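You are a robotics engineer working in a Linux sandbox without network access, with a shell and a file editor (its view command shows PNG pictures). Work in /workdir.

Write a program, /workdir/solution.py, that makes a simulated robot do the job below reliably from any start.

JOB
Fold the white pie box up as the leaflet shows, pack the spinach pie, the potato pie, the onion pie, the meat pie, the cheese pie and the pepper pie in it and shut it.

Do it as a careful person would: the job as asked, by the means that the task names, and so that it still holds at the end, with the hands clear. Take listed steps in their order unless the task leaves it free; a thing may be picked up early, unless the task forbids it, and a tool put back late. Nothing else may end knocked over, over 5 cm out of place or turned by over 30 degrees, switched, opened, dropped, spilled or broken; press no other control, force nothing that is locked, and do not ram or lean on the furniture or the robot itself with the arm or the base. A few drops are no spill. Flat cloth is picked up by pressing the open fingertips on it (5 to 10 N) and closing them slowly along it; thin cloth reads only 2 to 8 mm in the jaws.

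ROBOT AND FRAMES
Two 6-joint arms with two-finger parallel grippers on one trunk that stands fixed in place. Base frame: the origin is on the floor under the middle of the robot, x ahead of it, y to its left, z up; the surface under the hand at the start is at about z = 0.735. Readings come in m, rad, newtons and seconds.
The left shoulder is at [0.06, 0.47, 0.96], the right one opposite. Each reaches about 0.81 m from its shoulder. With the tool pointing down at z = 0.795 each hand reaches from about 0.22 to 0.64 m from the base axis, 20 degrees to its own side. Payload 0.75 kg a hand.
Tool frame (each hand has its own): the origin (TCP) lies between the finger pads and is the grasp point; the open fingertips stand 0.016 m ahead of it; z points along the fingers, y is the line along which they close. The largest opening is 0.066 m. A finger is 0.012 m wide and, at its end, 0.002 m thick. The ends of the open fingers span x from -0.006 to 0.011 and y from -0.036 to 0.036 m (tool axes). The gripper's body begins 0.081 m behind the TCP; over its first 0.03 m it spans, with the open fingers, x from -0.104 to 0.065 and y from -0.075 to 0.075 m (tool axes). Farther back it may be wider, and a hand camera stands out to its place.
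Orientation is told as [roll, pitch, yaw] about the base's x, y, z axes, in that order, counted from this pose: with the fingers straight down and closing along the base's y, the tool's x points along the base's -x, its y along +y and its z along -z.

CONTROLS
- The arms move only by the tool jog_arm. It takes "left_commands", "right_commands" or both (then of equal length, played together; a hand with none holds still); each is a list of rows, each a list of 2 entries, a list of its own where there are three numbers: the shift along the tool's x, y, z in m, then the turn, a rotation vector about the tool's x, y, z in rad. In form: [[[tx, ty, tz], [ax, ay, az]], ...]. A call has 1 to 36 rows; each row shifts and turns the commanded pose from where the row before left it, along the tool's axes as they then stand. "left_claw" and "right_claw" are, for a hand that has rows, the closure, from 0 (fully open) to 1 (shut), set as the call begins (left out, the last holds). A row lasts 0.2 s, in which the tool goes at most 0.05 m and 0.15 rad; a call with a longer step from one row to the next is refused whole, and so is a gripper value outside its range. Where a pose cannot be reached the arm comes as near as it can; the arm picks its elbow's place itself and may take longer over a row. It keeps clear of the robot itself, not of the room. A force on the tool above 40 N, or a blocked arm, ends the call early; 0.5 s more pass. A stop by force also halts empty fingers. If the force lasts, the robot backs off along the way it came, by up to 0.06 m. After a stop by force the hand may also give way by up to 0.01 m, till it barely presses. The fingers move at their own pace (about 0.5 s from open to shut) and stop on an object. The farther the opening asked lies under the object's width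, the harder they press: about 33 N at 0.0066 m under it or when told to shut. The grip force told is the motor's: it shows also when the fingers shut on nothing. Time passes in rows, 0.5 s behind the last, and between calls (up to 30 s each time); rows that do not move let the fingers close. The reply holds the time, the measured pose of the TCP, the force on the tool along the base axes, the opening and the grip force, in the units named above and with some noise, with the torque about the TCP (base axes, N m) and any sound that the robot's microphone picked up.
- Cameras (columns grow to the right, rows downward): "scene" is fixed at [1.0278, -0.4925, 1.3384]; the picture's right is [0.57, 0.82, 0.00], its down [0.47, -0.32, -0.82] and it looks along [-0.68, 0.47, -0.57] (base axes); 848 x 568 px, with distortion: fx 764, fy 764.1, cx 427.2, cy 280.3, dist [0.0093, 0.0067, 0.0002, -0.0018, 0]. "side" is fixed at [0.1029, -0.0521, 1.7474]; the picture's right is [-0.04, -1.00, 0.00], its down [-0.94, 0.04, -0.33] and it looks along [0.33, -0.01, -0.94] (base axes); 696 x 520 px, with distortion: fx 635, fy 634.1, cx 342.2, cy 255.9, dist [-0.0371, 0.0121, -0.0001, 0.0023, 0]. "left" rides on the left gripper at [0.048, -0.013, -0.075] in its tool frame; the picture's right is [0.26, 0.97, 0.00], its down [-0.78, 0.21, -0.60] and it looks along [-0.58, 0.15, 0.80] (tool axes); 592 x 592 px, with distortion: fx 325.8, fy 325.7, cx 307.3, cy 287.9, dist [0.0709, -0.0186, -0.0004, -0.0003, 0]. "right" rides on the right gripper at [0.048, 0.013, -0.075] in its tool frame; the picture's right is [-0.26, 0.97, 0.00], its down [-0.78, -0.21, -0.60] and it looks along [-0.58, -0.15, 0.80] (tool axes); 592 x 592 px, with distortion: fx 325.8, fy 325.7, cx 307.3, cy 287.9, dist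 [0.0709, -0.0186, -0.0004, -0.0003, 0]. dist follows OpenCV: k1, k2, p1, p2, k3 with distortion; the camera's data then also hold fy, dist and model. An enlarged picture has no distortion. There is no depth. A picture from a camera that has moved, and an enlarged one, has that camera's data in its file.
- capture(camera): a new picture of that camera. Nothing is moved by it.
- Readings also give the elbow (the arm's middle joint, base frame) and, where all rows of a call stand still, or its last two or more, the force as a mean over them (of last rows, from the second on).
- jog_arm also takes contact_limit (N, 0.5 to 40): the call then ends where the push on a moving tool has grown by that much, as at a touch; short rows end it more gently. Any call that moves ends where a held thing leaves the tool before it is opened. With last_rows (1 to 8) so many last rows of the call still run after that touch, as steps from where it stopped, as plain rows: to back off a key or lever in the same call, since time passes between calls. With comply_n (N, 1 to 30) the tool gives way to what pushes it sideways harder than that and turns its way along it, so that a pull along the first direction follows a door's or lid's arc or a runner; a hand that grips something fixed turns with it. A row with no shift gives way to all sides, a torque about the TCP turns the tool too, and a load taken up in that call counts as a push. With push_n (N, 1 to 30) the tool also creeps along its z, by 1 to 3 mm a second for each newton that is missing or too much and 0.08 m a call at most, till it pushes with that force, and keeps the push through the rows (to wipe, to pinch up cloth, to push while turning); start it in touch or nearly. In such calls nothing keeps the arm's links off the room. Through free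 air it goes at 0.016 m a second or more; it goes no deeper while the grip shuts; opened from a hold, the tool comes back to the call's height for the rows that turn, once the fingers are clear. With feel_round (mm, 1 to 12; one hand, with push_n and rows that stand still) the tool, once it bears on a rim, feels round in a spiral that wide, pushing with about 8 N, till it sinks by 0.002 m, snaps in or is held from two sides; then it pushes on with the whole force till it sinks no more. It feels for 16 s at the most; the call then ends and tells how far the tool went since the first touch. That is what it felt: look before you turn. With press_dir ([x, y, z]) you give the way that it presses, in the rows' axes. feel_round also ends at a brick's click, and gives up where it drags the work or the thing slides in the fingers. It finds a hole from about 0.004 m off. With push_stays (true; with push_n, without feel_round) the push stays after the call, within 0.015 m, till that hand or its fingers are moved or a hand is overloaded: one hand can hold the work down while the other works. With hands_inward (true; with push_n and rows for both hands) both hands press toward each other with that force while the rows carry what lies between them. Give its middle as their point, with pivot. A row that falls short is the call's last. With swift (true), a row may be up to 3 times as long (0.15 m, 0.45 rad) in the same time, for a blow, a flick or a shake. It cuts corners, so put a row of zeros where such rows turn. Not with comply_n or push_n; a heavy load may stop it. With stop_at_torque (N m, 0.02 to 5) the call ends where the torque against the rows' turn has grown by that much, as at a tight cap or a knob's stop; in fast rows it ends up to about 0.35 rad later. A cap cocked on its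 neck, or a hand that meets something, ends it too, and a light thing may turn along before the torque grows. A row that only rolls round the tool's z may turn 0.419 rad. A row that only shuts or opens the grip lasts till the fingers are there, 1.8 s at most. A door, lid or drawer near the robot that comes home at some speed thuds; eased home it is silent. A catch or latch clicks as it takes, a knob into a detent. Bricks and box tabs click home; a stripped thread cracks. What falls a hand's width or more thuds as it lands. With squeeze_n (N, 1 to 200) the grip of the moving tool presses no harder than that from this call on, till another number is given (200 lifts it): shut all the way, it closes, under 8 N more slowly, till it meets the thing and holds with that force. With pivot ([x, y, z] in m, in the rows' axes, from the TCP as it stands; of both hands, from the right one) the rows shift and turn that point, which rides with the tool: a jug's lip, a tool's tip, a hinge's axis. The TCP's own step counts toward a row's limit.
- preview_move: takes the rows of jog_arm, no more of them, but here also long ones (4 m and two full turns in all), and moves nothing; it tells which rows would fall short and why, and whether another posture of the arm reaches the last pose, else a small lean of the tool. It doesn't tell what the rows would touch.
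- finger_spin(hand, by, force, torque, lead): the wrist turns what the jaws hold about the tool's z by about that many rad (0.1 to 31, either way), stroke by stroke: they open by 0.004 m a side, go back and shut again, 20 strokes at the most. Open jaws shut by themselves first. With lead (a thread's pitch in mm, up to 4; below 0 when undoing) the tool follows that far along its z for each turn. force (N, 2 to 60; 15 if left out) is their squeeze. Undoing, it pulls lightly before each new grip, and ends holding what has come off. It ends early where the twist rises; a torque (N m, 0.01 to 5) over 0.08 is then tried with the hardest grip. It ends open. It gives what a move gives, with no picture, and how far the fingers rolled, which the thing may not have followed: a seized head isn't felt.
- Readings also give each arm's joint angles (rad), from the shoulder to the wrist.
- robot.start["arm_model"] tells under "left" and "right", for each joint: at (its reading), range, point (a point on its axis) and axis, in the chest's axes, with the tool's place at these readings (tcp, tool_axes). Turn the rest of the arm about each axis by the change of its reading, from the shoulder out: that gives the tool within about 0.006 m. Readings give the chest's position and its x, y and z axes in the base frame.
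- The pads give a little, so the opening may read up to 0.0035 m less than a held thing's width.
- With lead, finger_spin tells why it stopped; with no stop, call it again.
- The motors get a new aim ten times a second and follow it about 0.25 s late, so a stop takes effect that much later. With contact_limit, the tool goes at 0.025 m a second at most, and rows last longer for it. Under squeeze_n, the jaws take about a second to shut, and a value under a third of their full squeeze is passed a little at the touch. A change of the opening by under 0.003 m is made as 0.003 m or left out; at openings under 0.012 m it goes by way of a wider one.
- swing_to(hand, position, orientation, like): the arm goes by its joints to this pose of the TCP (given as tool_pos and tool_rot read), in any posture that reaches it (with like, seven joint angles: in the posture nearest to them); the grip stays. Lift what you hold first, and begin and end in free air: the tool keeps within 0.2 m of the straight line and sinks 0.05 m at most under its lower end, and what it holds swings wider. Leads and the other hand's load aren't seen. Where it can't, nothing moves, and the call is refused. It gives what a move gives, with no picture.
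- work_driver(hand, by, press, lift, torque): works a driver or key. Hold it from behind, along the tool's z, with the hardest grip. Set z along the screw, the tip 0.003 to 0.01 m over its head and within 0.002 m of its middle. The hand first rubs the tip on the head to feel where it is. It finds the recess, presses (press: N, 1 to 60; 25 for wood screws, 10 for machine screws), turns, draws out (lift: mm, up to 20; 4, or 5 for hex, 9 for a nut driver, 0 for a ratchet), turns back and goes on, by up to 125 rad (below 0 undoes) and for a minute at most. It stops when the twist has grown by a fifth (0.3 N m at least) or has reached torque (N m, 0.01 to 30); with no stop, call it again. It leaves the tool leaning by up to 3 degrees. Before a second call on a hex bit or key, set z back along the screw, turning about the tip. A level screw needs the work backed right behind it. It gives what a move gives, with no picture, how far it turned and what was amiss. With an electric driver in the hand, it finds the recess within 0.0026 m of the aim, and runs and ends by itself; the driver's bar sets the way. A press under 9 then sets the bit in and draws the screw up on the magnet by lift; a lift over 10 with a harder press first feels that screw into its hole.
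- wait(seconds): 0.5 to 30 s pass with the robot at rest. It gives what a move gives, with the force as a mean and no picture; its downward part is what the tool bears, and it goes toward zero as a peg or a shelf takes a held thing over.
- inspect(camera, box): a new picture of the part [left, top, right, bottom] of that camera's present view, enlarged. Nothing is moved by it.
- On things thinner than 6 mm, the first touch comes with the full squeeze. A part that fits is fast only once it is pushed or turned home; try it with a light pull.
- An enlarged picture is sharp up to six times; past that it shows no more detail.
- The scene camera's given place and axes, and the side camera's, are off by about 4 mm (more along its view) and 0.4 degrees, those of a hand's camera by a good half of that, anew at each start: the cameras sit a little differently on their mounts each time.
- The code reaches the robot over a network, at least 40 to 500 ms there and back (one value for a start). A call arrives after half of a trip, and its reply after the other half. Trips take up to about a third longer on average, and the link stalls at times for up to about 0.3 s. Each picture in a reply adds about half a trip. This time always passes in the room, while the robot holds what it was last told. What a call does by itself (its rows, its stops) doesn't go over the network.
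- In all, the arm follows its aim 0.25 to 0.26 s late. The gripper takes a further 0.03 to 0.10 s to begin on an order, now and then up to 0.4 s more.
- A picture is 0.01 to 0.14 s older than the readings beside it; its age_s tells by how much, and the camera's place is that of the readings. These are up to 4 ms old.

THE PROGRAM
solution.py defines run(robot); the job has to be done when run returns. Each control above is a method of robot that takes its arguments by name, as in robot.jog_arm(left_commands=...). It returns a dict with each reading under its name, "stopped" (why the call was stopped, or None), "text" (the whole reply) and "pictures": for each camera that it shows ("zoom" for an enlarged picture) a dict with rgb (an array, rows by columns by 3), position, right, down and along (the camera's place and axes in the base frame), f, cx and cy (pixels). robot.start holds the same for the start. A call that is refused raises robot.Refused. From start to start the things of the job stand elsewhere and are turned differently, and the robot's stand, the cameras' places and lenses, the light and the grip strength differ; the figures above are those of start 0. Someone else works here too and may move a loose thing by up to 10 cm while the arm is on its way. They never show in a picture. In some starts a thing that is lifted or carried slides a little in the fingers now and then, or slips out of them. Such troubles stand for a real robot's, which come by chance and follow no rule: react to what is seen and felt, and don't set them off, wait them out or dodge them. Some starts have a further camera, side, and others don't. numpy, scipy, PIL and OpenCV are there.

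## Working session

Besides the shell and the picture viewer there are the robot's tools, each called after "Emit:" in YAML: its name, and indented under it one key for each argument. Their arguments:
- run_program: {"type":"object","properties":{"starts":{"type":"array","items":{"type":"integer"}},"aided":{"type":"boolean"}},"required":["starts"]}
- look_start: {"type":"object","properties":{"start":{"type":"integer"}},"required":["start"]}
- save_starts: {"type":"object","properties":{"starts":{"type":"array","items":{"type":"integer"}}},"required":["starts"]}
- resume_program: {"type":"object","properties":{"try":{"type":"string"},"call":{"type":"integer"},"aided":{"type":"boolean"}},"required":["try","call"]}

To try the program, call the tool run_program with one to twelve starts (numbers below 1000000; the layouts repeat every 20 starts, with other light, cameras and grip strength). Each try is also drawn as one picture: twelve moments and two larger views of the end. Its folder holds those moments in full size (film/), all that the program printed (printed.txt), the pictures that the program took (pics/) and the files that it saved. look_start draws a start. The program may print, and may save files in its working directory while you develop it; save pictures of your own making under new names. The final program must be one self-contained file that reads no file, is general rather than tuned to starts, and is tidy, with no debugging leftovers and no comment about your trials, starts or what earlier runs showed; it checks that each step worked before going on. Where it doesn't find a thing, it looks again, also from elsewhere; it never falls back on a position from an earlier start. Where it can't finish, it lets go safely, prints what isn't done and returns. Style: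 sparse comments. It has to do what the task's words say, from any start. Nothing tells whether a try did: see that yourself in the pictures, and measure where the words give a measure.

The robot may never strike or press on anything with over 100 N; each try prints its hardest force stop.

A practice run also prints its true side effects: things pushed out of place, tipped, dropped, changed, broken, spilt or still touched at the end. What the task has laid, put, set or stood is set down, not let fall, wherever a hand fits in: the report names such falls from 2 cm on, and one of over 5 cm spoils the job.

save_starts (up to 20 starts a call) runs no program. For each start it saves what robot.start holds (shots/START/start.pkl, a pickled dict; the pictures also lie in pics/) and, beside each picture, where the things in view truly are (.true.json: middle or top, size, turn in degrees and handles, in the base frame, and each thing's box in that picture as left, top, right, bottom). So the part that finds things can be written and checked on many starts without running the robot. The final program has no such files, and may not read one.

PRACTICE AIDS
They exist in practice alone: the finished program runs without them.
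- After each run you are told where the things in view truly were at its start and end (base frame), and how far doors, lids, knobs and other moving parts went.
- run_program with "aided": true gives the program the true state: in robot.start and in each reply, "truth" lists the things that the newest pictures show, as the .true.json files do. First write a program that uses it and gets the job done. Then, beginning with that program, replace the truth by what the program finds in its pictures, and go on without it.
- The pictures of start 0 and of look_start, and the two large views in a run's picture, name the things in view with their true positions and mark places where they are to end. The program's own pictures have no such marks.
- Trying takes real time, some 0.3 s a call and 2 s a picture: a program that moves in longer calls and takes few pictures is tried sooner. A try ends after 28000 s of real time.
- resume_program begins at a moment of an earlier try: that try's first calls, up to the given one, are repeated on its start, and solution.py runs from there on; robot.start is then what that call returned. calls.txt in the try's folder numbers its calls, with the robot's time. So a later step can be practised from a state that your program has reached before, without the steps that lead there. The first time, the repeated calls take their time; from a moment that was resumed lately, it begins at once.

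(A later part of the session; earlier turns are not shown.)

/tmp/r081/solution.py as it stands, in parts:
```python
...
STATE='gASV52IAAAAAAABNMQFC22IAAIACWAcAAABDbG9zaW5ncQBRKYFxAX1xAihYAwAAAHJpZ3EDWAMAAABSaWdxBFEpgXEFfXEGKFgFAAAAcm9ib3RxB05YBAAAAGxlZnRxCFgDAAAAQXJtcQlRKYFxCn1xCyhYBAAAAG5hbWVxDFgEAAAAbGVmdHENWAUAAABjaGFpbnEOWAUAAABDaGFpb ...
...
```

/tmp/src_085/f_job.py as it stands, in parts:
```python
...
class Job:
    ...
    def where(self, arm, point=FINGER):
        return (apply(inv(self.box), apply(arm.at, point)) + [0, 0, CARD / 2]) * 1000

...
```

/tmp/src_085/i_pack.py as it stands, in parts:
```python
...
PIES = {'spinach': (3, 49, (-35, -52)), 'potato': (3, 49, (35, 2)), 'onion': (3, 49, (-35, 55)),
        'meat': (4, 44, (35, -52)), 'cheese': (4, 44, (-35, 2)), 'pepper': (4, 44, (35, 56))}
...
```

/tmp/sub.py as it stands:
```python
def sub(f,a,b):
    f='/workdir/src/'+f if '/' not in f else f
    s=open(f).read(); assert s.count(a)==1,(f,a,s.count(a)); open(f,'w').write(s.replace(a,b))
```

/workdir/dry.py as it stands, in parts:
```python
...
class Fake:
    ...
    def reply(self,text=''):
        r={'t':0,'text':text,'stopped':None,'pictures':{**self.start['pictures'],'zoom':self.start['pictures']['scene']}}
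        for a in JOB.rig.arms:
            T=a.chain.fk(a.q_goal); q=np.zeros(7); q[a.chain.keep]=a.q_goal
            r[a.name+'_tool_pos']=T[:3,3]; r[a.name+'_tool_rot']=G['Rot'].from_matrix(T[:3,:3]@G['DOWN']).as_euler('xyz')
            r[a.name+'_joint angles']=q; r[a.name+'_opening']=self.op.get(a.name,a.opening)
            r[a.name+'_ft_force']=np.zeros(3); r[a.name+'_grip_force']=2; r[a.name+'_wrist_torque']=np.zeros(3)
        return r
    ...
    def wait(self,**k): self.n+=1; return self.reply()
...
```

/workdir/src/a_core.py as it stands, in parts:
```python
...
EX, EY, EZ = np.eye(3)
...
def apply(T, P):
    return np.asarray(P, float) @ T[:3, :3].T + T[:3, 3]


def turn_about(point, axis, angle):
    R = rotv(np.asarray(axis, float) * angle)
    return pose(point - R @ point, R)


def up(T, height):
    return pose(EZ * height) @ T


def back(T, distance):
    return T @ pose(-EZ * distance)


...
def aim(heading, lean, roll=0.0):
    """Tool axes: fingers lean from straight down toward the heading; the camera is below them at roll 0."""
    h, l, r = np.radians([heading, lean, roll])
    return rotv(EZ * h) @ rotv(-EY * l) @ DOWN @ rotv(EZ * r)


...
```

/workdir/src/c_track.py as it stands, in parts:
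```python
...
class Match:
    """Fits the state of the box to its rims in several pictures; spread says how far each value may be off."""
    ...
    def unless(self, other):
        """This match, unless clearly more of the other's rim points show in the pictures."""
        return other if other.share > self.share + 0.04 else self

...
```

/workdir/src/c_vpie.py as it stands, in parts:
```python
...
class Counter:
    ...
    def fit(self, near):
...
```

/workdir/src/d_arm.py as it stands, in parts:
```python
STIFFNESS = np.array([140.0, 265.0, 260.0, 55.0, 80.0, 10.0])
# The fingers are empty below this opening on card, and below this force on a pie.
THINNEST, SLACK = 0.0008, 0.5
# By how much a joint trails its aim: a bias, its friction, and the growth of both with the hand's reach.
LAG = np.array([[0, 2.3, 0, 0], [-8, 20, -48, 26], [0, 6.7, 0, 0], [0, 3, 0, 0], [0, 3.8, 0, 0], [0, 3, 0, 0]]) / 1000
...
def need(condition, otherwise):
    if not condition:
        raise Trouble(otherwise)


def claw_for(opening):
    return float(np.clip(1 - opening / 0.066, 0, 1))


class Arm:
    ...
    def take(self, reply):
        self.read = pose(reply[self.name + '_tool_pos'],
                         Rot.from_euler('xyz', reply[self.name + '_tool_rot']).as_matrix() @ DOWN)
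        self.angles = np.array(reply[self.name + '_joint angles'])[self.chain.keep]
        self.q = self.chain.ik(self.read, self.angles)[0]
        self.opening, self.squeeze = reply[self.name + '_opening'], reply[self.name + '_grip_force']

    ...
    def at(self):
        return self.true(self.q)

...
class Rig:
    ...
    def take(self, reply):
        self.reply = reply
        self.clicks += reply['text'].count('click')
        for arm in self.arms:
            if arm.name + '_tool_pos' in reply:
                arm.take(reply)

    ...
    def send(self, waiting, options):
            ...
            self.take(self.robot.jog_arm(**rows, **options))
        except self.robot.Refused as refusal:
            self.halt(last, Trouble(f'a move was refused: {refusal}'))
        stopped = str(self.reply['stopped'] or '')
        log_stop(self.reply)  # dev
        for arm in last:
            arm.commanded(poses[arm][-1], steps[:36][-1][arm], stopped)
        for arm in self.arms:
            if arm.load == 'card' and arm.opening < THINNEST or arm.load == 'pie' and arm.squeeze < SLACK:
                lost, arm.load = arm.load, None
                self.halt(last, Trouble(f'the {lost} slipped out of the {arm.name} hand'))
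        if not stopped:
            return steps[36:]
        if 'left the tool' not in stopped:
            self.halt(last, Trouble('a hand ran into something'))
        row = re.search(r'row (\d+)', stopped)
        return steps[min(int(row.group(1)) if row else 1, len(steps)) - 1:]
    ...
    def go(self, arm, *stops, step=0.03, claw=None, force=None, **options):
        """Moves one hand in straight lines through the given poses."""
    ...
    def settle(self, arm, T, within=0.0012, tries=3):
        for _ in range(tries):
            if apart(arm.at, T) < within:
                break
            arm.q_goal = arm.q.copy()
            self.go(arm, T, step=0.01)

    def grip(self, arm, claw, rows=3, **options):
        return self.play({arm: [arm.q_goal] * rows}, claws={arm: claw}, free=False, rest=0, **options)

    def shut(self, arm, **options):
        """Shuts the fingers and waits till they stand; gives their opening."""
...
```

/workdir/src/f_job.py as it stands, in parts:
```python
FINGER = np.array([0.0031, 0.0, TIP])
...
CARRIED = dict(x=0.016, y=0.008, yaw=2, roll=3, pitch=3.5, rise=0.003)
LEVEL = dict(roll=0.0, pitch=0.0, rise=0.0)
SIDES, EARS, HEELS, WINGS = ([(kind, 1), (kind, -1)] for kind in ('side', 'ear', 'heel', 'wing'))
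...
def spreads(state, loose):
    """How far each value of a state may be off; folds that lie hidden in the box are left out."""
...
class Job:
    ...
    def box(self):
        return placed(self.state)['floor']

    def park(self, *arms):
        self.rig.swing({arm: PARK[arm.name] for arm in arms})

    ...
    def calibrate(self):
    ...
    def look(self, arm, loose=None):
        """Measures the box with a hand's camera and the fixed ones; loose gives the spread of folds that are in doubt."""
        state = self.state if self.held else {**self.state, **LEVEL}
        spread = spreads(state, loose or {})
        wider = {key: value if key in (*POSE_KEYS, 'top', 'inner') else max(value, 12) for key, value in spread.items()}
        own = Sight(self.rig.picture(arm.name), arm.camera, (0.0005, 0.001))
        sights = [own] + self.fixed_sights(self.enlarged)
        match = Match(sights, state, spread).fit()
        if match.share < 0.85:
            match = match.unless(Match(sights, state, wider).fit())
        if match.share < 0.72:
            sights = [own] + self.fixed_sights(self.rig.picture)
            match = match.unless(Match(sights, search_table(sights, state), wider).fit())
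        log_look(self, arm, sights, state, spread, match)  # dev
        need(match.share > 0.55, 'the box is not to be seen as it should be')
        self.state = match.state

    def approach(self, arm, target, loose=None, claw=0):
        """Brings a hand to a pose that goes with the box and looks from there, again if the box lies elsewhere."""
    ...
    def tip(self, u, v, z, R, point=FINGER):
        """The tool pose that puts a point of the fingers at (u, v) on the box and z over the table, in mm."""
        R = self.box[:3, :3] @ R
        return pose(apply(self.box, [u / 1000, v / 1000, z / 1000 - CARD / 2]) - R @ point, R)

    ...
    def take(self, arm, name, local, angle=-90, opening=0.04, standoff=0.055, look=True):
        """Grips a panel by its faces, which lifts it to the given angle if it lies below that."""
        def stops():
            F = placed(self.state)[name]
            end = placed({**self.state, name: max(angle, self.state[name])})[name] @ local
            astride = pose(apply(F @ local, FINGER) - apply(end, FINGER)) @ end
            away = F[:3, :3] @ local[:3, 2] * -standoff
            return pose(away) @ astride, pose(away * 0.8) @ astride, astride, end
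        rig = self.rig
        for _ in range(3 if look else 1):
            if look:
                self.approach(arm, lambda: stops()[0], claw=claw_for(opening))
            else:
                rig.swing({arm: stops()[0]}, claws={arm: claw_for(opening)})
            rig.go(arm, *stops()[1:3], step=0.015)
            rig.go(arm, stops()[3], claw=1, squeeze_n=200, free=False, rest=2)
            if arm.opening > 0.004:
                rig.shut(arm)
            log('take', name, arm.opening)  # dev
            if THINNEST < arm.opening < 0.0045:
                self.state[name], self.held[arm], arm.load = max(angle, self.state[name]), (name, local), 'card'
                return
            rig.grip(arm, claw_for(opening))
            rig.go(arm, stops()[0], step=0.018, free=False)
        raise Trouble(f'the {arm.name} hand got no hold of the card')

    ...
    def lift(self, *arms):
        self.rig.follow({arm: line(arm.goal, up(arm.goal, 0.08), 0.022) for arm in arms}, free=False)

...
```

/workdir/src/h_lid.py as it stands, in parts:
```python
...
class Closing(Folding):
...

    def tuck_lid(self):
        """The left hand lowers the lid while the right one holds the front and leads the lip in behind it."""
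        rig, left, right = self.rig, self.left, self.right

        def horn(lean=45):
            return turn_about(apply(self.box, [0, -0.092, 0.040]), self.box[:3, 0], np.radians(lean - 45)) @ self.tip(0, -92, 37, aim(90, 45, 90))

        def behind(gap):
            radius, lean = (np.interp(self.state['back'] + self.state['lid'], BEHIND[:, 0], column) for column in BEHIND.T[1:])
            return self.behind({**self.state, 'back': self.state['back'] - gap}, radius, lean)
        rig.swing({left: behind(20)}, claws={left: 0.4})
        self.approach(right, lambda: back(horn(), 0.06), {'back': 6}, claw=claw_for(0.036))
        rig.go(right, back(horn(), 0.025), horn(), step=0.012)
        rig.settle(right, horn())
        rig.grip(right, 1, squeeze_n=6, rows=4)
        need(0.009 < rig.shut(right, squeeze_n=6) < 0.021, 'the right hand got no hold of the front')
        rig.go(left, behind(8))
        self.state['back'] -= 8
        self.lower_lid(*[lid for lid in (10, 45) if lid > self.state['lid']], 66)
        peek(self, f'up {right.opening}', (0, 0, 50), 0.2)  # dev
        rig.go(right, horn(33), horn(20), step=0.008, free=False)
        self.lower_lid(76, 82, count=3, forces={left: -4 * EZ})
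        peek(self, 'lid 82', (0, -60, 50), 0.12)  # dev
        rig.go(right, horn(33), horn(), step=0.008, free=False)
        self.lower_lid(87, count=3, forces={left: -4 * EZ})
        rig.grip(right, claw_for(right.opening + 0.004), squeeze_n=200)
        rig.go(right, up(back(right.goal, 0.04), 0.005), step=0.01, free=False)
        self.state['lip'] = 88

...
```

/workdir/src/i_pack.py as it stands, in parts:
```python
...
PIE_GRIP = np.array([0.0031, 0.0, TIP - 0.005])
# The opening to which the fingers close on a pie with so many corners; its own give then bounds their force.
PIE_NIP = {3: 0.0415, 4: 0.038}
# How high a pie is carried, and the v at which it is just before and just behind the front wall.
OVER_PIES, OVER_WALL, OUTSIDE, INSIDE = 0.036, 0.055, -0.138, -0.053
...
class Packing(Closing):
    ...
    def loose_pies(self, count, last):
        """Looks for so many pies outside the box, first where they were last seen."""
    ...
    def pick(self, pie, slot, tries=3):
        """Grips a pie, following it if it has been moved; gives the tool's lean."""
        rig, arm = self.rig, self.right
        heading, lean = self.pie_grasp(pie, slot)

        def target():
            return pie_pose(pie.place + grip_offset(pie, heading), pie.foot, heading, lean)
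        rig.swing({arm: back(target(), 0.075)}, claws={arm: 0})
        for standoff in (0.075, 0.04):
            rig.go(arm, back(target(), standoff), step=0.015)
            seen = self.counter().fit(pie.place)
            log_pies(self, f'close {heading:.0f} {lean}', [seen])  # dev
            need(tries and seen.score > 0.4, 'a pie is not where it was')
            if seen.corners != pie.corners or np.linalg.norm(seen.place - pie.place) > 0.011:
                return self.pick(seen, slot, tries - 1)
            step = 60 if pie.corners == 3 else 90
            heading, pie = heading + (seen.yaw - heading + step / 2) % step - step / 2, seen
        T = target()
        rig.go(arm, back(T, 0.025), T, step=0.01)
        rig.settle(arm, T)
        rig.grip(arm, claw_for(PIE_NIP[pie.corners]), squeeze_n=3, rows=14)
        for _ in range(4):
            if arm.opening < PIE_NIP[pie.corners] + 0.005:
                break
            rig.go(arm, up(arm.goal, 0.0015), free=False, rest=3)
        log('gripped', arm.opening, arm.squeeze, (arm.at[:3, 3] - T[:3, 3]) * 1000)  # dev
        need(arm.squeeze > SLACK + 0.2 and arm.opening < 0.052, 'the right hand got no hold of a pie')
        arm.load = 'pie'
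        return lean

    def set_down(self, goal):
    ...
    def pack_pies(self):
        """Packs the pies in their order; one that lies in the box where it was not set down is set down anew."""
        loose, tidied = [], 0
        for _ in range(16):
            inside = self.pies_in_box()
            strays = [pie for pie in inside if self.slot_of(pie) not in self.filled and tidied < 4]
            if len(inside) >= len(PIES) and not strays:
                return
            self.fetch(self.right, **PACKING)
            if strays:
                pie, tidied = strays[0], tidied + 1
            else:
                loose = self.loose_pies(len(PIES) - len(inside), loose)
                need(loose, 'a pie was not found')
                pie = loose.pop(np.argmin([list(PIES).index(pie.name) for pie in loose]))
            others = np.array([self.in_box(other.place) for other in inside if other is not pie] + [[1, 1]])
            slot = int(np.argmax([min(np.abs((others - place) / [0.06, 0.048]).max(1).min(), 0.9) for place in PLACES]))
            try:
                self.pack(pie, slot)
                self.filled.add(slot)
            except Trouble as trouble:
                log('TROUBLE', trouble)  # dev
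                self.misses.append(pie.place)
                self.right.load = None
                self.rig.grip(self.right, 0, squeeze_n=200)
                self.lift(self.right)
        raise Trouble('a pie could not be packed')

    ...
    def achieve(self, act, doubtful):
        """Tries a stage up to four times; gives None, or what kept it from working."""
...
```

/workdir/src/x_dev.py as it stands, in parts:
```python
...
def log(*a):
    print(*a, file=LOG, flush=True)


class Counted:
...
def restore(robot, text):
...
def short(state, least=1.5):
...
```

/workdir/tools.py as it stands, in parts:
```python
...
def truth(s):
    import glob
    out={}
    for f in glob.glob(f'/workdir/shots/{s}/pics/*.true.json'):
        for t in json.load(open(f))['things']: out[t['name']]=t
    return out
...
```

View /tmp/m.png

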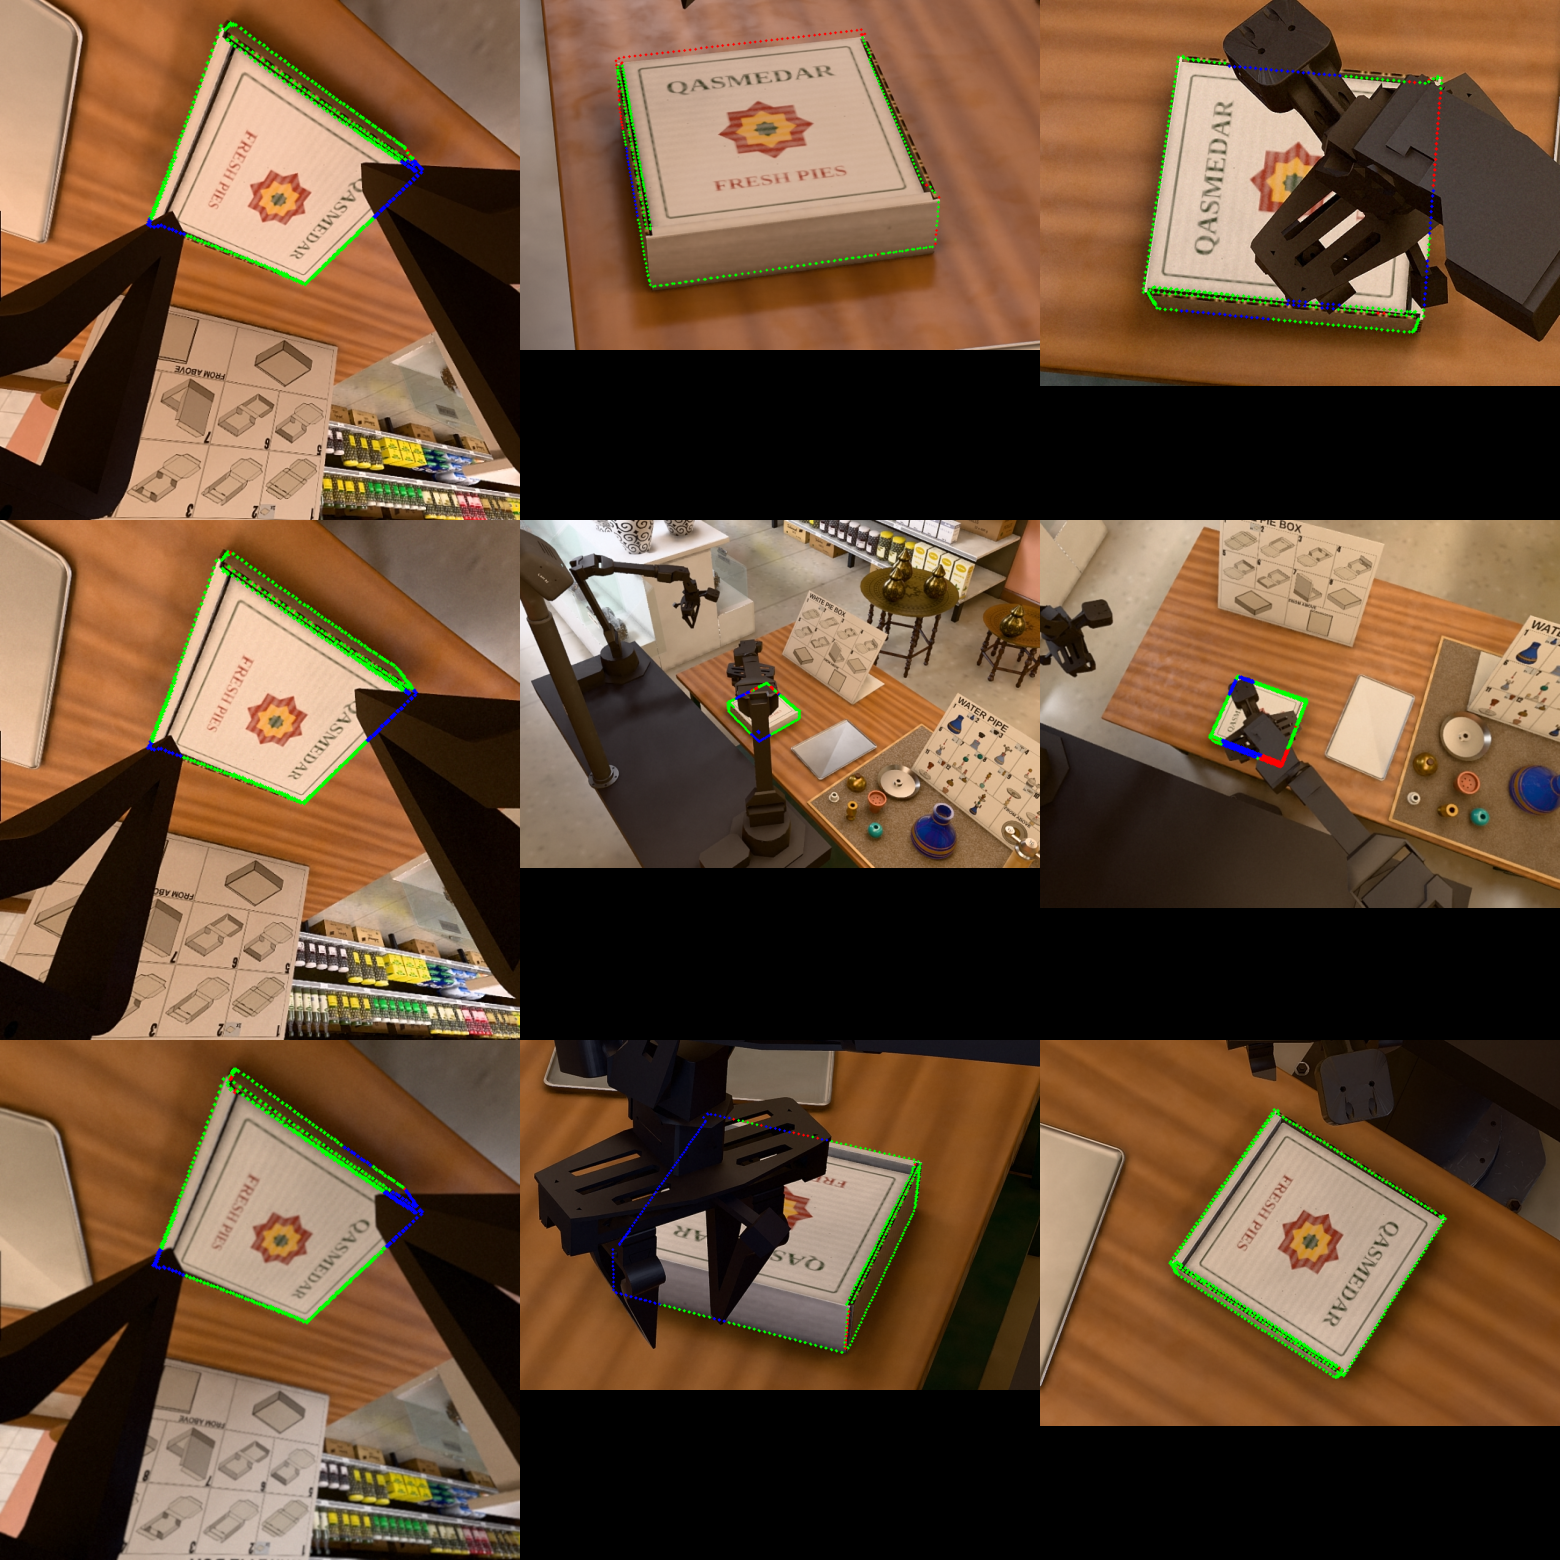

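```bash
cd /workdir && cat /tmp/sub.py; python3 - <<'E'
import sys; sys.path.insert(0,'/tmp')
from sub import sub
sub('src/d_arm.py','''# The fingers are empty below this opening on card, and below this force on a pie.
THINNEST, SLACK = 0.0008, 0.5
''','''# The opening below which the fingers have lost what they held.
EMPTY = {'card': 0.0008, 'front': 0.009, 'pie': 0.032}
''')
sub('src/d_arm.py',"if arm.load == 'card' and arm.opening < THINNEST or arm.load == 'pie' and arm.squeeze < SLACK:","if arm.load and arm.opening < EMPTY[arm.load]:")
sub('src/f_job.py',"if THINNEST < arm.opening < 0.0045:","if EMPTY['card'] < arm.opening < 0.0045:")
sub('src/f_job.py','''LEVEL = dict(''','''# Where a lid that does not stay down may come to rest.
SPRUNG = (dict(back=55, lid=53, lip=60), dict(back=55, lid=28, lip=65), dict(back=42, lid=0, lip=70))
LEVEL = dict(''')
sub('src/f_job.py','''        if match.share < 0.72:
''','''        if match.share < 0.85 and 'lid' in (loose or {}):
            guesses = [{**state, **guess} for guess in SPRUNG]
            others = [Match(sights, guess, spreads(guess, dict(back=8, lid=10, lip=15))).fit() for guess in guesses]
            other = max(others, key=lambda other: other.share)
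            match = match.unless(other) if other.share > 0.78 else match
        if match.share < 0.72:
''')
sub('src/h_lid.py','''    def tuck_lid(self):
        """The left hand lowers the lid while the right one holds the front and leads the lip in behind it."""
        rig, left, right = self.rig, self.left, self.right

        def horn(lean=45):
            return turn_about(apply(self.box, [0, -0.092, 0.040]), self.box[:3, 0], np.radians(lean - 45)) @ self.tip(0, -92, 37, aim(90, 45, 90))

''','''    def hook_front(self):
        """Shuts the right fingers aslant on the ridge of the front; a small opening shows that they stand too high."""
        rig, arm = self.rig, self.right
        self.approach(arm, lambda: back(self.tip(0, -92, 37, aim(90, 45, 90)), 0.06), {'back': 6}, claw=claw_for(0.036))
        hook = self.tip(0, -92, 37, aim(90, 45, 90))
        for attempt in range(3):
            if attempt:
                hook = up(hook, max(arm.opening - 0.0168, -0.004))
                rig.grip(arm, claw_for(0.036))
            rig.go(arm, back(hook, 0.012 if attempt else 0.025), hook, step=0.012)
            rig.settle(arm, hook)
            rig.grip(arm, 1, squeeze_n=6, rows=4)
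            log('hook', rig.shut(arm, squeeze_n=6), where(self, arm))  # dev
            if rig.shut(arm, squeeze_n=6) > 0.0145:
                break
        need(0.012 < arm.opening < 0.021, 'the right hand got no hold of the front')
        return hook

    def tuck_lid(self):
        """The left hand lowers the lid while the right one holds the front and leads the lip in behind it."""
        rig, left, right = self.rig, self.left, self.right

        def rock(*leans):
            ridge = apply(hook, FINGER) + 0.003 * EZ
            rig.go(right, *[turn_about(ridge, self.box[:3, 0], np.radians(lean - 45)) @ hook for lean in leans], step=0.008, free=False)

''')
sub('src/h_lid.py','''        self.approach(right, lambda: back(horn(), 0.06), {'back': 6}, claw=claw_for(0.036))
        rig.go(right, back(horn(), 0.025), horn(), step=0.012)
        rig.settle(right, horn())
        rig.grip(right, 1, squeeze_n=6, rows=4)
        need(0.009 < rig.shut(right, squeeze_n=6) < 0.021, 'the right hand got no hold of the front')
''','''        hook, right.load = self.hook_front(), 'front'
''')
sub('src/h_lid.py','''        rig.go(right, horn(33), horn(20), step=0.008, free=False)
''','''        right.load = None
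        rock(33, 20)
''')
sub('src/h_lid.py','''        rig.go(right, horn(33), horn(), step=0.008, free=False)
''','''        rock(33, 45)
''')
sub('src/i_pack.py','''# The opening to which the fingers close on a pie with so many corners; its own give then bounds their force.
PIE_NIP = {3: 0.0415, 4: 0.038}
''','')
sub('src/i_pack.py','''        rig.grip(arm, claw_for(PIE_NIP[pie.corners]), squeeze_n=3, rows=14)
        for _ in range(4):
            if arm.opening < PIE_NIP[pie.corners] + 0.005:
                break
            rig.go(arm, up(arm.goal, 0.0015), free=False, rest=3)
        log('gripped', arm.opening, arm.squeeze, (arm.at[:3, 3] - T[:3, 3]) * 1000)  # dev
        need(arm.squeeze > SLACK + 0.2 and arm.opening < 0.052, 'the right hand got no hold of a pie')
        arm.load = 'pie'
        return lean
''','''        self.nip()
        return lean

    def nip(self):
        """Shuts the fingers gently on a pie, raising them a little if they drag on its ground."""
        rig, arm = self.rig, self.right
        rig.grip(arm, 1, squeeze_n=3, rows=14)
        for _ in range(4):
            if arm.opening < 0.048:
                break
            rig.go(arm, up(arm.goal, 0.0015), free=False, rest=5)
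        log('gripped', arm.opening, arm.squeeze)  # dev
        need(EMPTY['pie'] < arm.opening < 0.052, 'the right hand got no hold of a pie')
        arm.load = 'pie'
''')
E
cat > /tmp/expg.py <<'E'


class Tracing(Packing):
    def trace(self, tag, secs=3.5):
        r, out = self.rig.robot, []
        t0 = self.t0
        rep = self.rig.reply
        while True:
            out.append(f"{rep['t'] - t0:.1f}:{rep['right_opening'] * 1000:.1f}/{rep['right_grip_force']:.1f}")
            if rep['t'] - t0 > secs:
                break
            rep = r.wait(seconds=0.5)
        self.rig.take(rep)
        log(tag, *out)

    def nip(self):
        rig, arm = self.rig, self.right
        for n in self.variants:
            self.t0 = rig.reply['t']
            rig.go(arm, up(arm.goal, 0.0003), claw=1, squeeze_n=n, rest=0, free=False)
            self.trace(f'  n={n}', 4.5 if n < 2 else 3.5)
            rig.go(arm, up(arm.goal, -0.0003), claw=0, squeeze_n=200, rest=3, free=False)


def experiment(robot):
    if robot.start['t'] > 10:
        globals()['PEEK'] = True
        job = restore(robot, STATE)
        print(job.achieve(job.shut, ['back', 'lid']))
        log('STATE', short(job.state))
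        return job.park(job.left, job.right)
    job = Tracing(Counted(robot))
    rig, arm = job.rig, job.right
    job.calibrate()
    job.park(job.left)
    job.state['y'] += 0.1
    job.state['yaw'] = 0
    try:
        p = robot.preview_move(right_commands=[[[0, 0, 0], [0, 0, 0]]])
        job.rig.robot.n += 1
        log(list(p))
    except Exception as e:
        log(e)
    job.variants = [1, 2, 3]
    job.nip()
    pies = sorted(job.loose_pies(6, []), key=lambda p: list(PIES).index(p.name))
    log([t for k, t in job.rig.robot.truth.items() if k == 'meat pie'])
    for pie, v in zip(pies, ([1, 1, 2, 2], [3, 3, 4, 4], [5, 5, 5], [1.5, 1.5, 2, 2], [3, 3, 4, 4], [5, 5, 5])):
        job.variants = v
        log(pie.name)
        try:
            job.pick(pie, 3)
        except Trouble as t:
            log('TROUBLE', t)
        job.lift(arm)
    job.loose_pies(6, pies)
    log([t for k, t in job.rig.robot.truth.items() if k == 'pepper pie'])
    print('DONE')
E
./build.sh runs/096_start116/ck_8.pkl /tmp/expg.py
```

```text
def sub(f,a,b):
    f='/workdir/src/'+f if '/' not in f else f
    s=open(f).read(); assert s.count(a)==1,(f,a,s.count(a)); open(f,'w').write(s.replace(a,b))
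call 530
```

```bash
cd /workdir && tail -60 solution.py | cut -c1-160 | head -70; ls -d runs/09* runs/1* 2>/dev/null | tail -5
```

```text
        print('EXC')
STATE='gASV7TIAAAAAAABNEgJC4TIAAIACWAcAAABQYWNraW5ncQBRKYFxAX1xAihYAwAAAHJpZ3EDWAMAAABSaWdxBFEpgXEFfXEGKFgFAAAAcm9ib3RxB05YBAAAAGxlZnRxCFgDAAAAQXJtcQlRKYFxCn1xC


class Tracing(Packing):
    def trace(self, tag, secs=3.5):
        r, out = self.rig.robot, []
        t0 = self.t0
        rep = self.rig.reply
        while True:
            out.append(f"{rep['t'] - t0:.1f}:{rep['right_opening'] * 1000:.1f}/{rep['right_grip_force']:.1f}")
            if rep['t'] - t0 > secs:
                break
            rep = r.wait(seconds=0.5)
        self.rig.take(rep)
        log(tag, *out)

    def nip(self):
        rig, arm = self.rig, self.right
        for n in self.variants:
            self.t0 = rig.reply['t']
            rig.go(arm, up(arm.goal, 0.0003), claw=1, squeeze_n=n, rest=0, free=False)
            self.trace(f'  n={n}', 4.5 if n < 2 else 3.5)
            rig.go(arm, up(arm.goal, -0.0003), claw=0, squeeze_n=200, rest=3, free=False)


def experiment(robot):
    if robot.start['t'] > 10:
        globals()['PEEK'] = True
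        job = restore(robot, STATE)
        print(job.achieve(job.shut, ['back', 'lid']))
        log('STATE', short(job.state))
        return job.park(job.left, job.right)
    job = Tracing(Counted(robot))
    rig, arm = job.rig, job.right
    job.calibrate()
    job.park(job.left)
    job.state['y'] += 0.1
    job.state['yaw'] = 0
    try:
        p = robot.preview_move(right_commands=[[[0, 0, 0], [0, 0, 0]]])
        job.rig.robot.n += 1
        log(list(p))
    except Exception as e:
        log(e)
    job.variants = [1, 2, 3]
    job.nip()
    pies = sorted(job.loose_pies(6, []), key=lambda p: list(PIES).index(p.name))
    log([t for k, t in job.rig.robot.truth.items() if k == 'meat pie'])
    for pie, v in zip(pies, ([1, 1, 2, 2], [3, 3, 4, 4], [5, 5, 5], [1.5, 1.5, 2, 2], [3, 3, 4, 4], [5, 5, 5])):
        job.variants = v
        log(pie.name)
        try:
            job.pick(pie, 3)
        except Trouble as t:
            log('TROUBLE', t)
        job.lift(arm)
    job.loose_pies(6, pies)
    log([t for k, t in job.rig.robot.truth.items() if k == 'pepper pie'])
    print('DONE')
runs/096_start119
runs/096_start25
runs/096_start51
runs/096_start73
runs/096_start77
```

Emit:
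run_program:
  starts: [77,51,108,119]
  aided: true

```text
start 77: the program ran to its end; ended at 321 s after 201 calls; force stops 0; side effects: none; picture: runs/097_start77/film.png
truly, at the start (base frame, m): white pie box middle [0.437, 0.036, 0.736], turned 23.0 degrees; spinach pie middle [0.403, -0.239, 0.75], turned -98.0 degrees; white pie box inside top [0.437, 0.038, 0.738], turned 23.0 degrees; potato pie middle [0.483, -0.242, 0.75], turned -89.0 degrees; onion pie middle [0.563, -0.246, 0.75], turned -80.0 degrees; meat pie middle [0.403, -0.319, 0.75], turned -98.0 degrees; cheese pie middle [0.483, -0.322, 0.75], turned -89.0 degrees; pepper pie middle [0.563, -0.326, 0.75], turned -80.0 degrees; white pie box left side middle [0.333, -0.008, 0.736], turned to 0.0 degrees (shut 90.0, open 0.0); white pie box left back ear middle [0.288, 0.101, 0.736], turned to 0.0 degrees (shut 90.0, open 0.0); white pie box back wall middle [0.392, 0.145, 0.736], turned to -0.0 degrees (shut 90.0, open 0.0); white pie box left front ear middle [0.379, -0.119, 0.736], turned to 0.0 degrees (shut 90.0, open 0.0); white pie box front wall middle [0.483, -0.073, 0.736], turned to -0.0 degrees (shut 90.0, open 0.0); bowl grommet middle [0.337, -0.45, 0.755], turned -90.0 degrees; white pie box wall top middle [0.492, -0.096, 0.736], turned to 0.0 degrees (shut 90.0, open 0.0); pierced wind cover middle [0.432, -0.455, 0.77], turned -90.0 degrees
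truly, at the end (base frame, m): white pie box middle [0.437, 0.036, 0.736], turned 23.0 degrees; spinach pie middle [0.408, -0.237, 0.75], turned -99.0 degrees; white pie box inside top [0.437, 0.038, 0.738], turned 23.0 degrees; potato pie middle [0.485, -0.241, 0.75], turned -91.0 degrees; onion pie middle [0.564, -0.245, 0.75], turned -81.0 degrees; meat pie middle [0.407, -0.318, 0.75], turned -98.0 degrees; cheese pie middle [0.487, -0.321, 0.75], turned -90.0 degrees; pepper pie middle [0.565, -0.327, 0.75], turned -81.0 degrees; baking tray middle [0.485, -0.283, 0.739], turned -92.0 degrees; pierced wind cover middle [0.432, -0.455, 0.77], turned -90.0 degrees; bowl grommet middle [0.337, -0.45, 0.755], turned -90.0 degrees; white pie box lid flap middle [0.307, 0.35, 0.736], turned to 0.0 degrees (shut 90.0, open 0.0); white pie box lid middle [0.348, 0.249, 0.736], turned to 0.0 degrees (shut 90.0, open 0.0); clay pipe bowl middle [0.412, -0.555, 0.772], turned -90.0 degrees; brass shaft sleeve middle [0.332, -0.53, 0.775], turned -90.0 degrees; white pie box right lid wing middle [0.443, 0.292, 0.736], turned to 0.0 degrees (shut 90.0, open 0.0)
truly, parts that move: white pie box left side turns from 90 (shut) to 0 (open) degrees: 0 at the start, 0 to 0 on the way, 0 at the end; white pie box left back ear turns from 90 (shut) to 0 (open) degrees: 0 at the start, 0 to 0 on the way, 0 at the end; white pie box back wall turns from 90 (shut) to 0 (open) degrees: -0 at the start, -0 to -0 on the way, -0 at the end; white pie box left front ear turns from 90 (shut) to 0 (open) degrees: 0 at the start, 0 to 0 on the way, 0 at the end; white pie box front wall turns from 90 (shut) to 0 (open) degrees: -0 at the start, -0 to -0 on the way, -0 at the end; white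 pie box wall top turns from 90 (shut) to 0 (open) degrees: 0 at the start, 0 to 0 on the way, 0 at the end; white pie box inner wall turns from 90 (shut) to 0 (open) degrees: 0 at the start, 0 to 0 on the way, 0 at the end; white pie box right side turns from 90 (shut) to 0 (open) degrees: 0 at the start, 0 to 0 on the way, 0 at the end
DONE

start 51: the program ran to its end; ended at 291 s after 221 calls; force stops 0; side effects: none; picture: runs/097_start51/film.png
truly, at the start (base frame, m): white pie box middle [0.386, 0.034, 0.736], turned -20.0 degrees; spinach pie middle [0.457, -0.249, 0.75], turned -94.0 degrees; white pie box inside top [0.386, 0.036, 0.738], turned -20.0 degrees; potato pie middle [0.537, -0.247, 0.75], turned -85.0 degrees; onion pie middle [0.617, -0.245, 0.75], turned -76.0 degrees; meat pie middle [0.463, -0.329, 0.75], turned -94.0 degrees; cheese pie middle [0.543, -0.327, 0.75], turned -85.0 degrees; pepper pie middle [0.623, -0.324, 0.75], turned -76.0 degrees; pierced wind cover middle [0.382, -0.455, 0.77], turned -90.0 degrees; clay pipe bowl middle [0.362, -0.555, 0.772], turned -90.0 degrees; bowl grommet middle [0.287, -0.45, 0.755], turned -90.0 degrees; brass shaft sleeve middle [0.282, -0.53, 0.775], turned -90.0 degrees; ash plate middle [0.492, -0.535, 0.751], turned -90.0 degrees; baking tray middle [0.542, -0.287, 0.739], turned -88.0 degrees; white pie box left side middle [0.279, 0.072, 0.736], turned to 0.0 degrees (shut 90.0, open 0.0); white pie box left front ear middle [0.239, -0.041, 0.736], turned to -0.0 degrees (shut 90.0, open 0.0)
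truly, at the end (base frame, m): white pie box middle [0.386, 0.034, 0.736], turned -20.0 degrees; spinach pie middle [0.461, -0.248, 0.75], turned -93.0 degrees; white pie box inside top [0.386, 0.036, 0.738], turned -20.0 degrees; potato pie middle [0.54, -0.247, 0.75], turned -85.0 degrees; onion pie middle [0.617, -0.245, 0.75], turned -76.0 degrees; meat pie middle [0.467, -0.329, 0.75], turned -94.0 degrees; cheese pie middle [0.547, -0.326, 0.75], turned -85.0 degrees; pepper pie middle [0.623, -0.324, 0.75], turned -76.0 degrees; baking tray middle [0.542, -0.287, 0.739], turned -88.0 degrees; pierced wind cover middle [0.382, -0.455, 0.77], turned -90.0 degrees; white pie box left lid wing middle [0.367, 0.29, 0.736], turned to 0.0 degrees (shut 90.0, open 0.0); bowl grommet middle [0.287, -0.45, 0.755], turned -90.0 degrees; ash plate middle [0.492, -0.535, 0.751], turned -90.0 degrees; white pie box right front ear middle [0.451, -0.117, 0.736], turned to -0.0 degrees (shut 90.0, open 0.0); clay pipe bowl middle [0.362, -0.555, 0.772], turned -90.0 degrees; white pie box lid flap middle [0.5, 0.354, 0.736], turned to 0.0 degrees (shut 90.0, open 0.0)
truly, parts that move: white pie box left side turns from 90 (shut) to 0 (open) degrees: 0 at the start, 0 to 0 on the way, 0 at the end; white pie box left front ear turns from 90 (shut) to 0 (open) degrees: -0 at the start, -0 to -0 on the way, -0 at the end; white pie box inner wall turns from 90 (shut) to 0 (open) degrees: 0 at the start, 0 to 0 on the way, 0 at the end; white pie box left back ear turns from 90 (shut) to 0 (open) degrees: 0 at the start, 0 to 0 on the way, 0 at the end; white pie box back wall turns from 90 (shut) to 0 (open) degrees: -0 at the start, -0 to -0 on the way, -0 at the end; white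 pie box front wall turns from 90 (shut) to 0 (open) degrees: -0 at the start, -0 to -0 on the way, -0 at the end; white pie box wall top turns from 90 (shut) to 0 (open) degrees: 0 at the start, 0 to 0 on the way, 0 at the end; white pie box right side turns from 90 (shut) to 0 (open) degrees: 0 at the start, 0 to 0 on the way, 0 at the end
DONE

start 108: the program ran to its end; ended at 290 s after 212 calls; force stops 0; side effects: none; picture: runs/097_start108/film.png
truly, at the start (base frame, m): white pie box middle [0.461, 0.099, 0.736], turned -17.0 degrees; spinach pie middle [0.37, -0.204, 0.75], turned -95.0 degrees; white pie box inside top [0.461, 0.101, 0.738], turned -17.0 degrees; potato pie middle [0.45, -0.204, 0.75], turned -86.0 degrees; onion pie middle [0.53, -0.203, 0.75], turned -77.0 degrees; meat pie middle [0.374, -0.285, 0.75], turned -95.0 degrees; cheese pie middle [0.454, -0.284, 0.75], turned -86.0 degrees; pepper pie middle [0.534, -0.283, 0.75], turned -77.0 degrees; white pie box left front ear middle [0.318, 0.017, 0.736], turned to 0.0 degrees (shut 90.0, open 0.0); white pie box left side middle [0.352, 0.132, 0.736], turned to 0.0 degrees (shut 90.0, open 0.0); white pie box front wall middle [0.427, -0.014, 0.736], turned to -0.0 degrees (shut 90.0, open 0.0); white pie box wall top middle [0.419, -0.038, 0.736], turned to 0.0 degrees (shut 90.0, open 0.0); white pie box inner wall middle [0.412, -0.061, 0.736], turned to 0.0 degrees (shut 90.0, open 0.0); white pie box left back ear middle [0.386, 0.245, 0.736], turned to 0.0 degrees (shut 90.0, open 0.0); white pie box back wall middle [0.495, 0.213, 0.736], turned to -0.0 degrees (shut 90.0, open 0.0); bowl grommet middle [0.387, -0.4, 0.755], turned -90.0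 degrees
truly, at the end (base frame, m): white pie box middle [0.461, 0.099, 0.736], turned -17.0 degrees; spinach pie middle [0.372, -0.203, 0.75], turned -95.0 degrees; white pie box inside top [0.461, 0.101, 0.738], turned -17.0 degrees; potato pie middle [0.451, -0.203, 0.75], turned -86.0 degrees; onion pie middle [0.529, -0.202, 0.75], turned -77.0 degrees; meat pie middle [0.378, -0.282, 0.75], turned -95.0 degrees; cheese pie middle [0.455, -0.282, 0.75], turned -83.0 degrees; pepper pie middle [0.536, -0.282, 0.75], turned -77.0 degrees; bowl grommet middle [0.387, -0.4, 0.755], turned -90.0 degrees; brass shaft sleeve middle [0.382, -0.48, 0.775], turned -90.0 degrees; pierced wind cover middle [0.482, -0.405, 0.77], turned -90.0 degrees; baking tray middle [0.454, -0.244, 0.739], turned -89.0 degrees; clay pipe bowl middle [0.462, -0.505, 0.772], turned -90.0 degrees; white pie box left lid wing middle [0.428, 0.354, 0.736], turned to 0.0 degrees (shut 90.0, open 0.0); white pie box left back ear middle [0.386, 0.245, 0.736], turned to 0.0 degrees (shut 90.0, open 0.0); glazed shaft bead middle [0.397, -0.565, 0.762], turned -90.0 degrees
truly, parts that move: white pie box left front ear turns from 90 (shut) to 0 (open) degrees: 0 at the start, 0 to 0 on the way, 0 at the end; white pie box left side turns from 90 (shut) to 0 (open) degrees: 0 at the start, 0 to 0 on the way, 0 at the end; white pie box front wall turns from 90 (shut) to 0 (open) degrees: -0 at the start, -0 to -0 on the way, -0 at the end; white pie box wall top turns from 90 (shut) to 0 (open) degrees: 0 at the start, 0 to 0 on the way, 0 at the end; white pie box inner wall turns from 90 (shut) to 0 (open) degrees: 0 at the start, 0 to 0 on the way, 0 at the end; white pie box left back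 ear turns from 90 (shut) to 0 (open) degrees: 0 at the start, 0 to 0 on the way, 0 at the end; white pie box back wall turns from 90 (shut) to 0 (open) degrees: -0 at the start, -0 to -0 on the way, -0 at the end; white pie box left lid wing turns from 90 (shut) to 0 (open) degrees: 0 at the start, 0 to 0 on the way, 0 at the end
DONE

start 119: the program ran to its end; ended at 325 s after 197 calls; force stops 0; side effects: potato pie broken; picture: runs/097_start119/film.png
truly, at the start (base frame, m): white pie box middle [0.389, 0.064, 0.736], turned 6.0 degrees; spinach pie middle [0.385, -0.241, 0.75], turned -100.0 degrees; white pie box inside top [0.388, 0.066, 0.738], turned 6.0 degrees; potato pie middle [0.464, -0.247, 0.75], turned -91.0 degrees; onion pie middle [0.544, -0.253, 0.75], turned -82.0 degrees; meat pie middle [0.383, -0.322, 0.75], turned -100.0 degrees; cheese pie middle [0.463, -0.327, 0.75], turned -91.0 degrees; pepper pie middle [0.542, -0.333, 0.75], turned -82.0 degrees; white pie box left side middle [0.276, 0.052, 0.736], turned to 0.0 degrees (shut 90.0, open 0.0); white pie box front wall middle [0.401, -0.054, 0.736], turned to -0.0 degrees (shut 90.0, open 0.0); white pie box left front ear middle [0.289, -0.068, 0.736], turned to -0.0 degrees (shut 90.0, open 0.0); white pie box wall top middle [0.404, -0.079, 0.736], turned to 0.0 degrees (shut 90.0, open 0.0); white pie box inner wall middle [0.406, -0.103, 0.736], turned to 0.0 degrees (shut 90.0, open 0.0); white pie box right side middle [0.501, 0.076, 0.736], turned to 0.0 degrees (shut 90.0, open 0.0); white pie box back wall middle [0.376, 0.181, 0.736], turned to -0.0 degrees (shut 90.0, open 0.0); white pie box left back ear middle [0.264, 0.169, 0.736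], turned to 0.0 degrees (shut 90.0, open 0.0)
truly, at the end (base frame, m): white pie box middle [0.389, 0.064, 0.736], turned 6.0 degrees; spinach pie middle [0.384, -0.241, 0.75], turned -100.0 degrees; white pie box inside top [0.388, 0.066, 0.738], turned 6.0 degrees; potato pie middle [0.467, -0.246, 0.75], turned -91.0 degrees; onion pie middle [0.545, -0.253, 0.75], turned -83.0 degrees; meat pie middle [0.383, -0.32, 0.75], turned -100.0 degrees; cheese pie middle [0.465, -0.326, 0.75], turned -90.0 degrees; pepper pie middle [0.541, -0.332, 0.75], turned -81.0 degrees; baking tray middle [0.465, -0.288, 0.739], turned -94.0 degrees; pierced wind cover middle [0.432, -0.455, 0.77], turned -90.0 degrees; bowl grommet middle [0.337, -0.45, 0.755], turned -90.0 degrees; white pie box lid flap middle [0.352, 0.402, 0.736], turned to 0.0 degrees (shut 90.0, open 0.0); white pie box lid middle [0.364, 0.294, 0.736], turned to 0.0 degrees (shut 90.0, open 0.0); white pie box left lid wing middle [0.26, 0.286, 0.736], turned to 0.0 degrees (shut 90.0, open 0.0); clay pipe bowl middle [0.412, -0.555, 0.772], turned -90.0 degrees; brass shaft sleeve middle [0.332, -0.53, 0.775], turned -90.0 degrees
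truly, parts that move: white pie box left side turns from 90 (shut) to 0 (open) degrees: 0 at the start, 0 to 0 on the way, 0 at the end; white pie box front wall turns from 90 (shut) to 0 (open) degrees: -0 at the start, -0 to -0 on the way, -0 at the end; white pie box left front ear turns from 90 (shut) to 0 (open) degrees: -0 at the start, -0 to -0 on the way, -0 at the end; white pie box wall top turns from 90 (shut) to 0 (open) degrees: 0 at the start, 0 to 0 on the way, 0 at the end; white pie box inner wall turns from 90 (shut) to 0 (open) degrees: 0 at the start, 0 to 0 on the way, 0 at the end; white pie box right side turns from 90 (shut) to 0 (open) degrees: 0 at the start, 0 to 0 on the way, 0 at the end; white pie box back wall turns from 90 (shut) to 0 (open) degrees: -0 at the start, -0 to -0 on the way, -0 at the end; white pie box left back ear turns from 90 (shut) to 0 (open) degrees: 0 at the start, 0 to 0 on the way, 0 at the end
DONE
```

Emit:
resume_program:
  try: "096_start116"
  call: 530
  aided: true

```text
start 116: the program ran to its end; ended at 934 s after 43 calls; force stops 0; side effects: none; picture: runs/098_start116/film.png
truly, at the start (base frame, m): white pie box middle [0.497, 0.028, 0.736], turned -12.0 degrees; spinach pie middle [0.359, -0.248, 0.75], turned -96.0 degrees; white pie box inside top [0.498, 0.03, 0.738], turned -12.0 degrees; potato pie middle [0.439, -0.25, 0.75], turned -87.0 degrees; onion pie middle [0.519, -0.251, 0.75], turned -78.0 degrees; meat pie middle [0.361, -0.329, 0.75], turned -96.0 degrees; cheese pie middle [0.441, -0.329, 0.75], turned -87.0 degrees; pepper pie middle [0.521, -0.33, 0.75], turned -78.0 degrees; pierced wind cover middle [0.432, -0.455, 0.77], turned -90.0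 degrees; baking tray middle [0.442, -0.289, 0.739], turned -90.0 degrees; bowl grommet middle [0.337, -0.45, 0.755], turned -90.0 degrees; brass shaft sleeve middle [0.332, -0.53, 0.775], turned -90.0 degrees; white pie box left front ear middle [0.361, -0.066, 0.736], turned to 0.0 degrees (shut 90.0, open 0.0); clay pipe bowl middle [0.412, -0.555, 0.772], turned -90.0 degrees; white pie box left side middle [0.387, 0.052, 0.736], turned to 0.0 degrees (shut 90.0, open 0.0); ash plate middle [0.542, -0.535, 0.751], turned -90.0 degrees
truly, at the end (base frame, m): white pie box middle [0.391, -0.008, 0.736], turned -2.0 degrees; spinach pie middle [0.355, 0.045, 0.749], turned -93.0 degrees; white pie box inside top [0.391, -0.007, 0.738], turned -2.0 degrees; potato pie middle [0.43, 0.046, 0.749], turned -94.0 degrees; onion pie middle [0.354, -0.007, 0.749], turned -90.0 degrees; meat pie middle [0.425, -0.01, 0.749], turned -92.0 degrees; cheese pie middle [0.424, -0.06, 0.749], turned -93.0 degrees; pepper pie middle [0.354, -0.064, 0.749], turned -91.0 degrees; bowl grommet middle [0.337, -0.45, 0.755], turned -90.0 degrees; baking tray middle [0.442, -0.29, 0.739], turned -90.0 degrees; pierced wind cover middle [0.432, -0.455, 0.77], turned -90.0 degrees; brass shaft sleeve middle [0.332, -0.53, 0.775], turned -90.0 degrees; white pie box wall top middle [0.388, -0.102, 0.78], turned to 77.7 degrees (shut 90.0, open 0.0); clay pipe bowl middle [0.412, -0.555, 0.772], turned -90.0 degrees; white pie box left front ear middle [0.324, -0.1, 0.758], turned to 89.6 degrees (shut 90.0, open 0.0); white pie box front wall middle [0.388, -0.105, 0.758], turned to 89.5 degrees (shut 90.0, open 0.0)
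truly, parts that move: white pie box left front ear turns from 90 (shut) to 0 (open) degrees: 0 at the start, -8.1 to 150.6 on the way, 89.6 at the end; white pie box left side turns from 90 (shut) to 0 (open) degrees: 0 at the start, 0 to 139.9 on the way, 90.1 at the end; white pie box front wall turns from 90 (shut) to 0 (open) degrees: -0 at the start, -1.4 to 91.8 on the way, 89.5 at the end; white pie box wall top turns from 90 (shut) to 0 (open) degrees: 0 at the start, 0 to 79.5 on the way, 77.7 at the end; white pie box inner wall turns from 90 (shut) to 0 (open) degrees: 0 at the start, 0 to 122.2 on the way, 101.1 at the end; white pie box left back ear turns from 90 (shut) to 0 (open) degrees: 0 at the start, -0.6 to 159.6 on the way, 92.1 at the end; white pie box back wall turns from 90 (shut) to 0 (open) degrees: -0 at the start, -2.6 to 90.7 on the way, 38.4 at the end; white pie box left lid wing turns from 90 (shut) to 0 (open) degrees: 0 at the start, 0 to 170.9 on the way, 96.4 at the end
None
```

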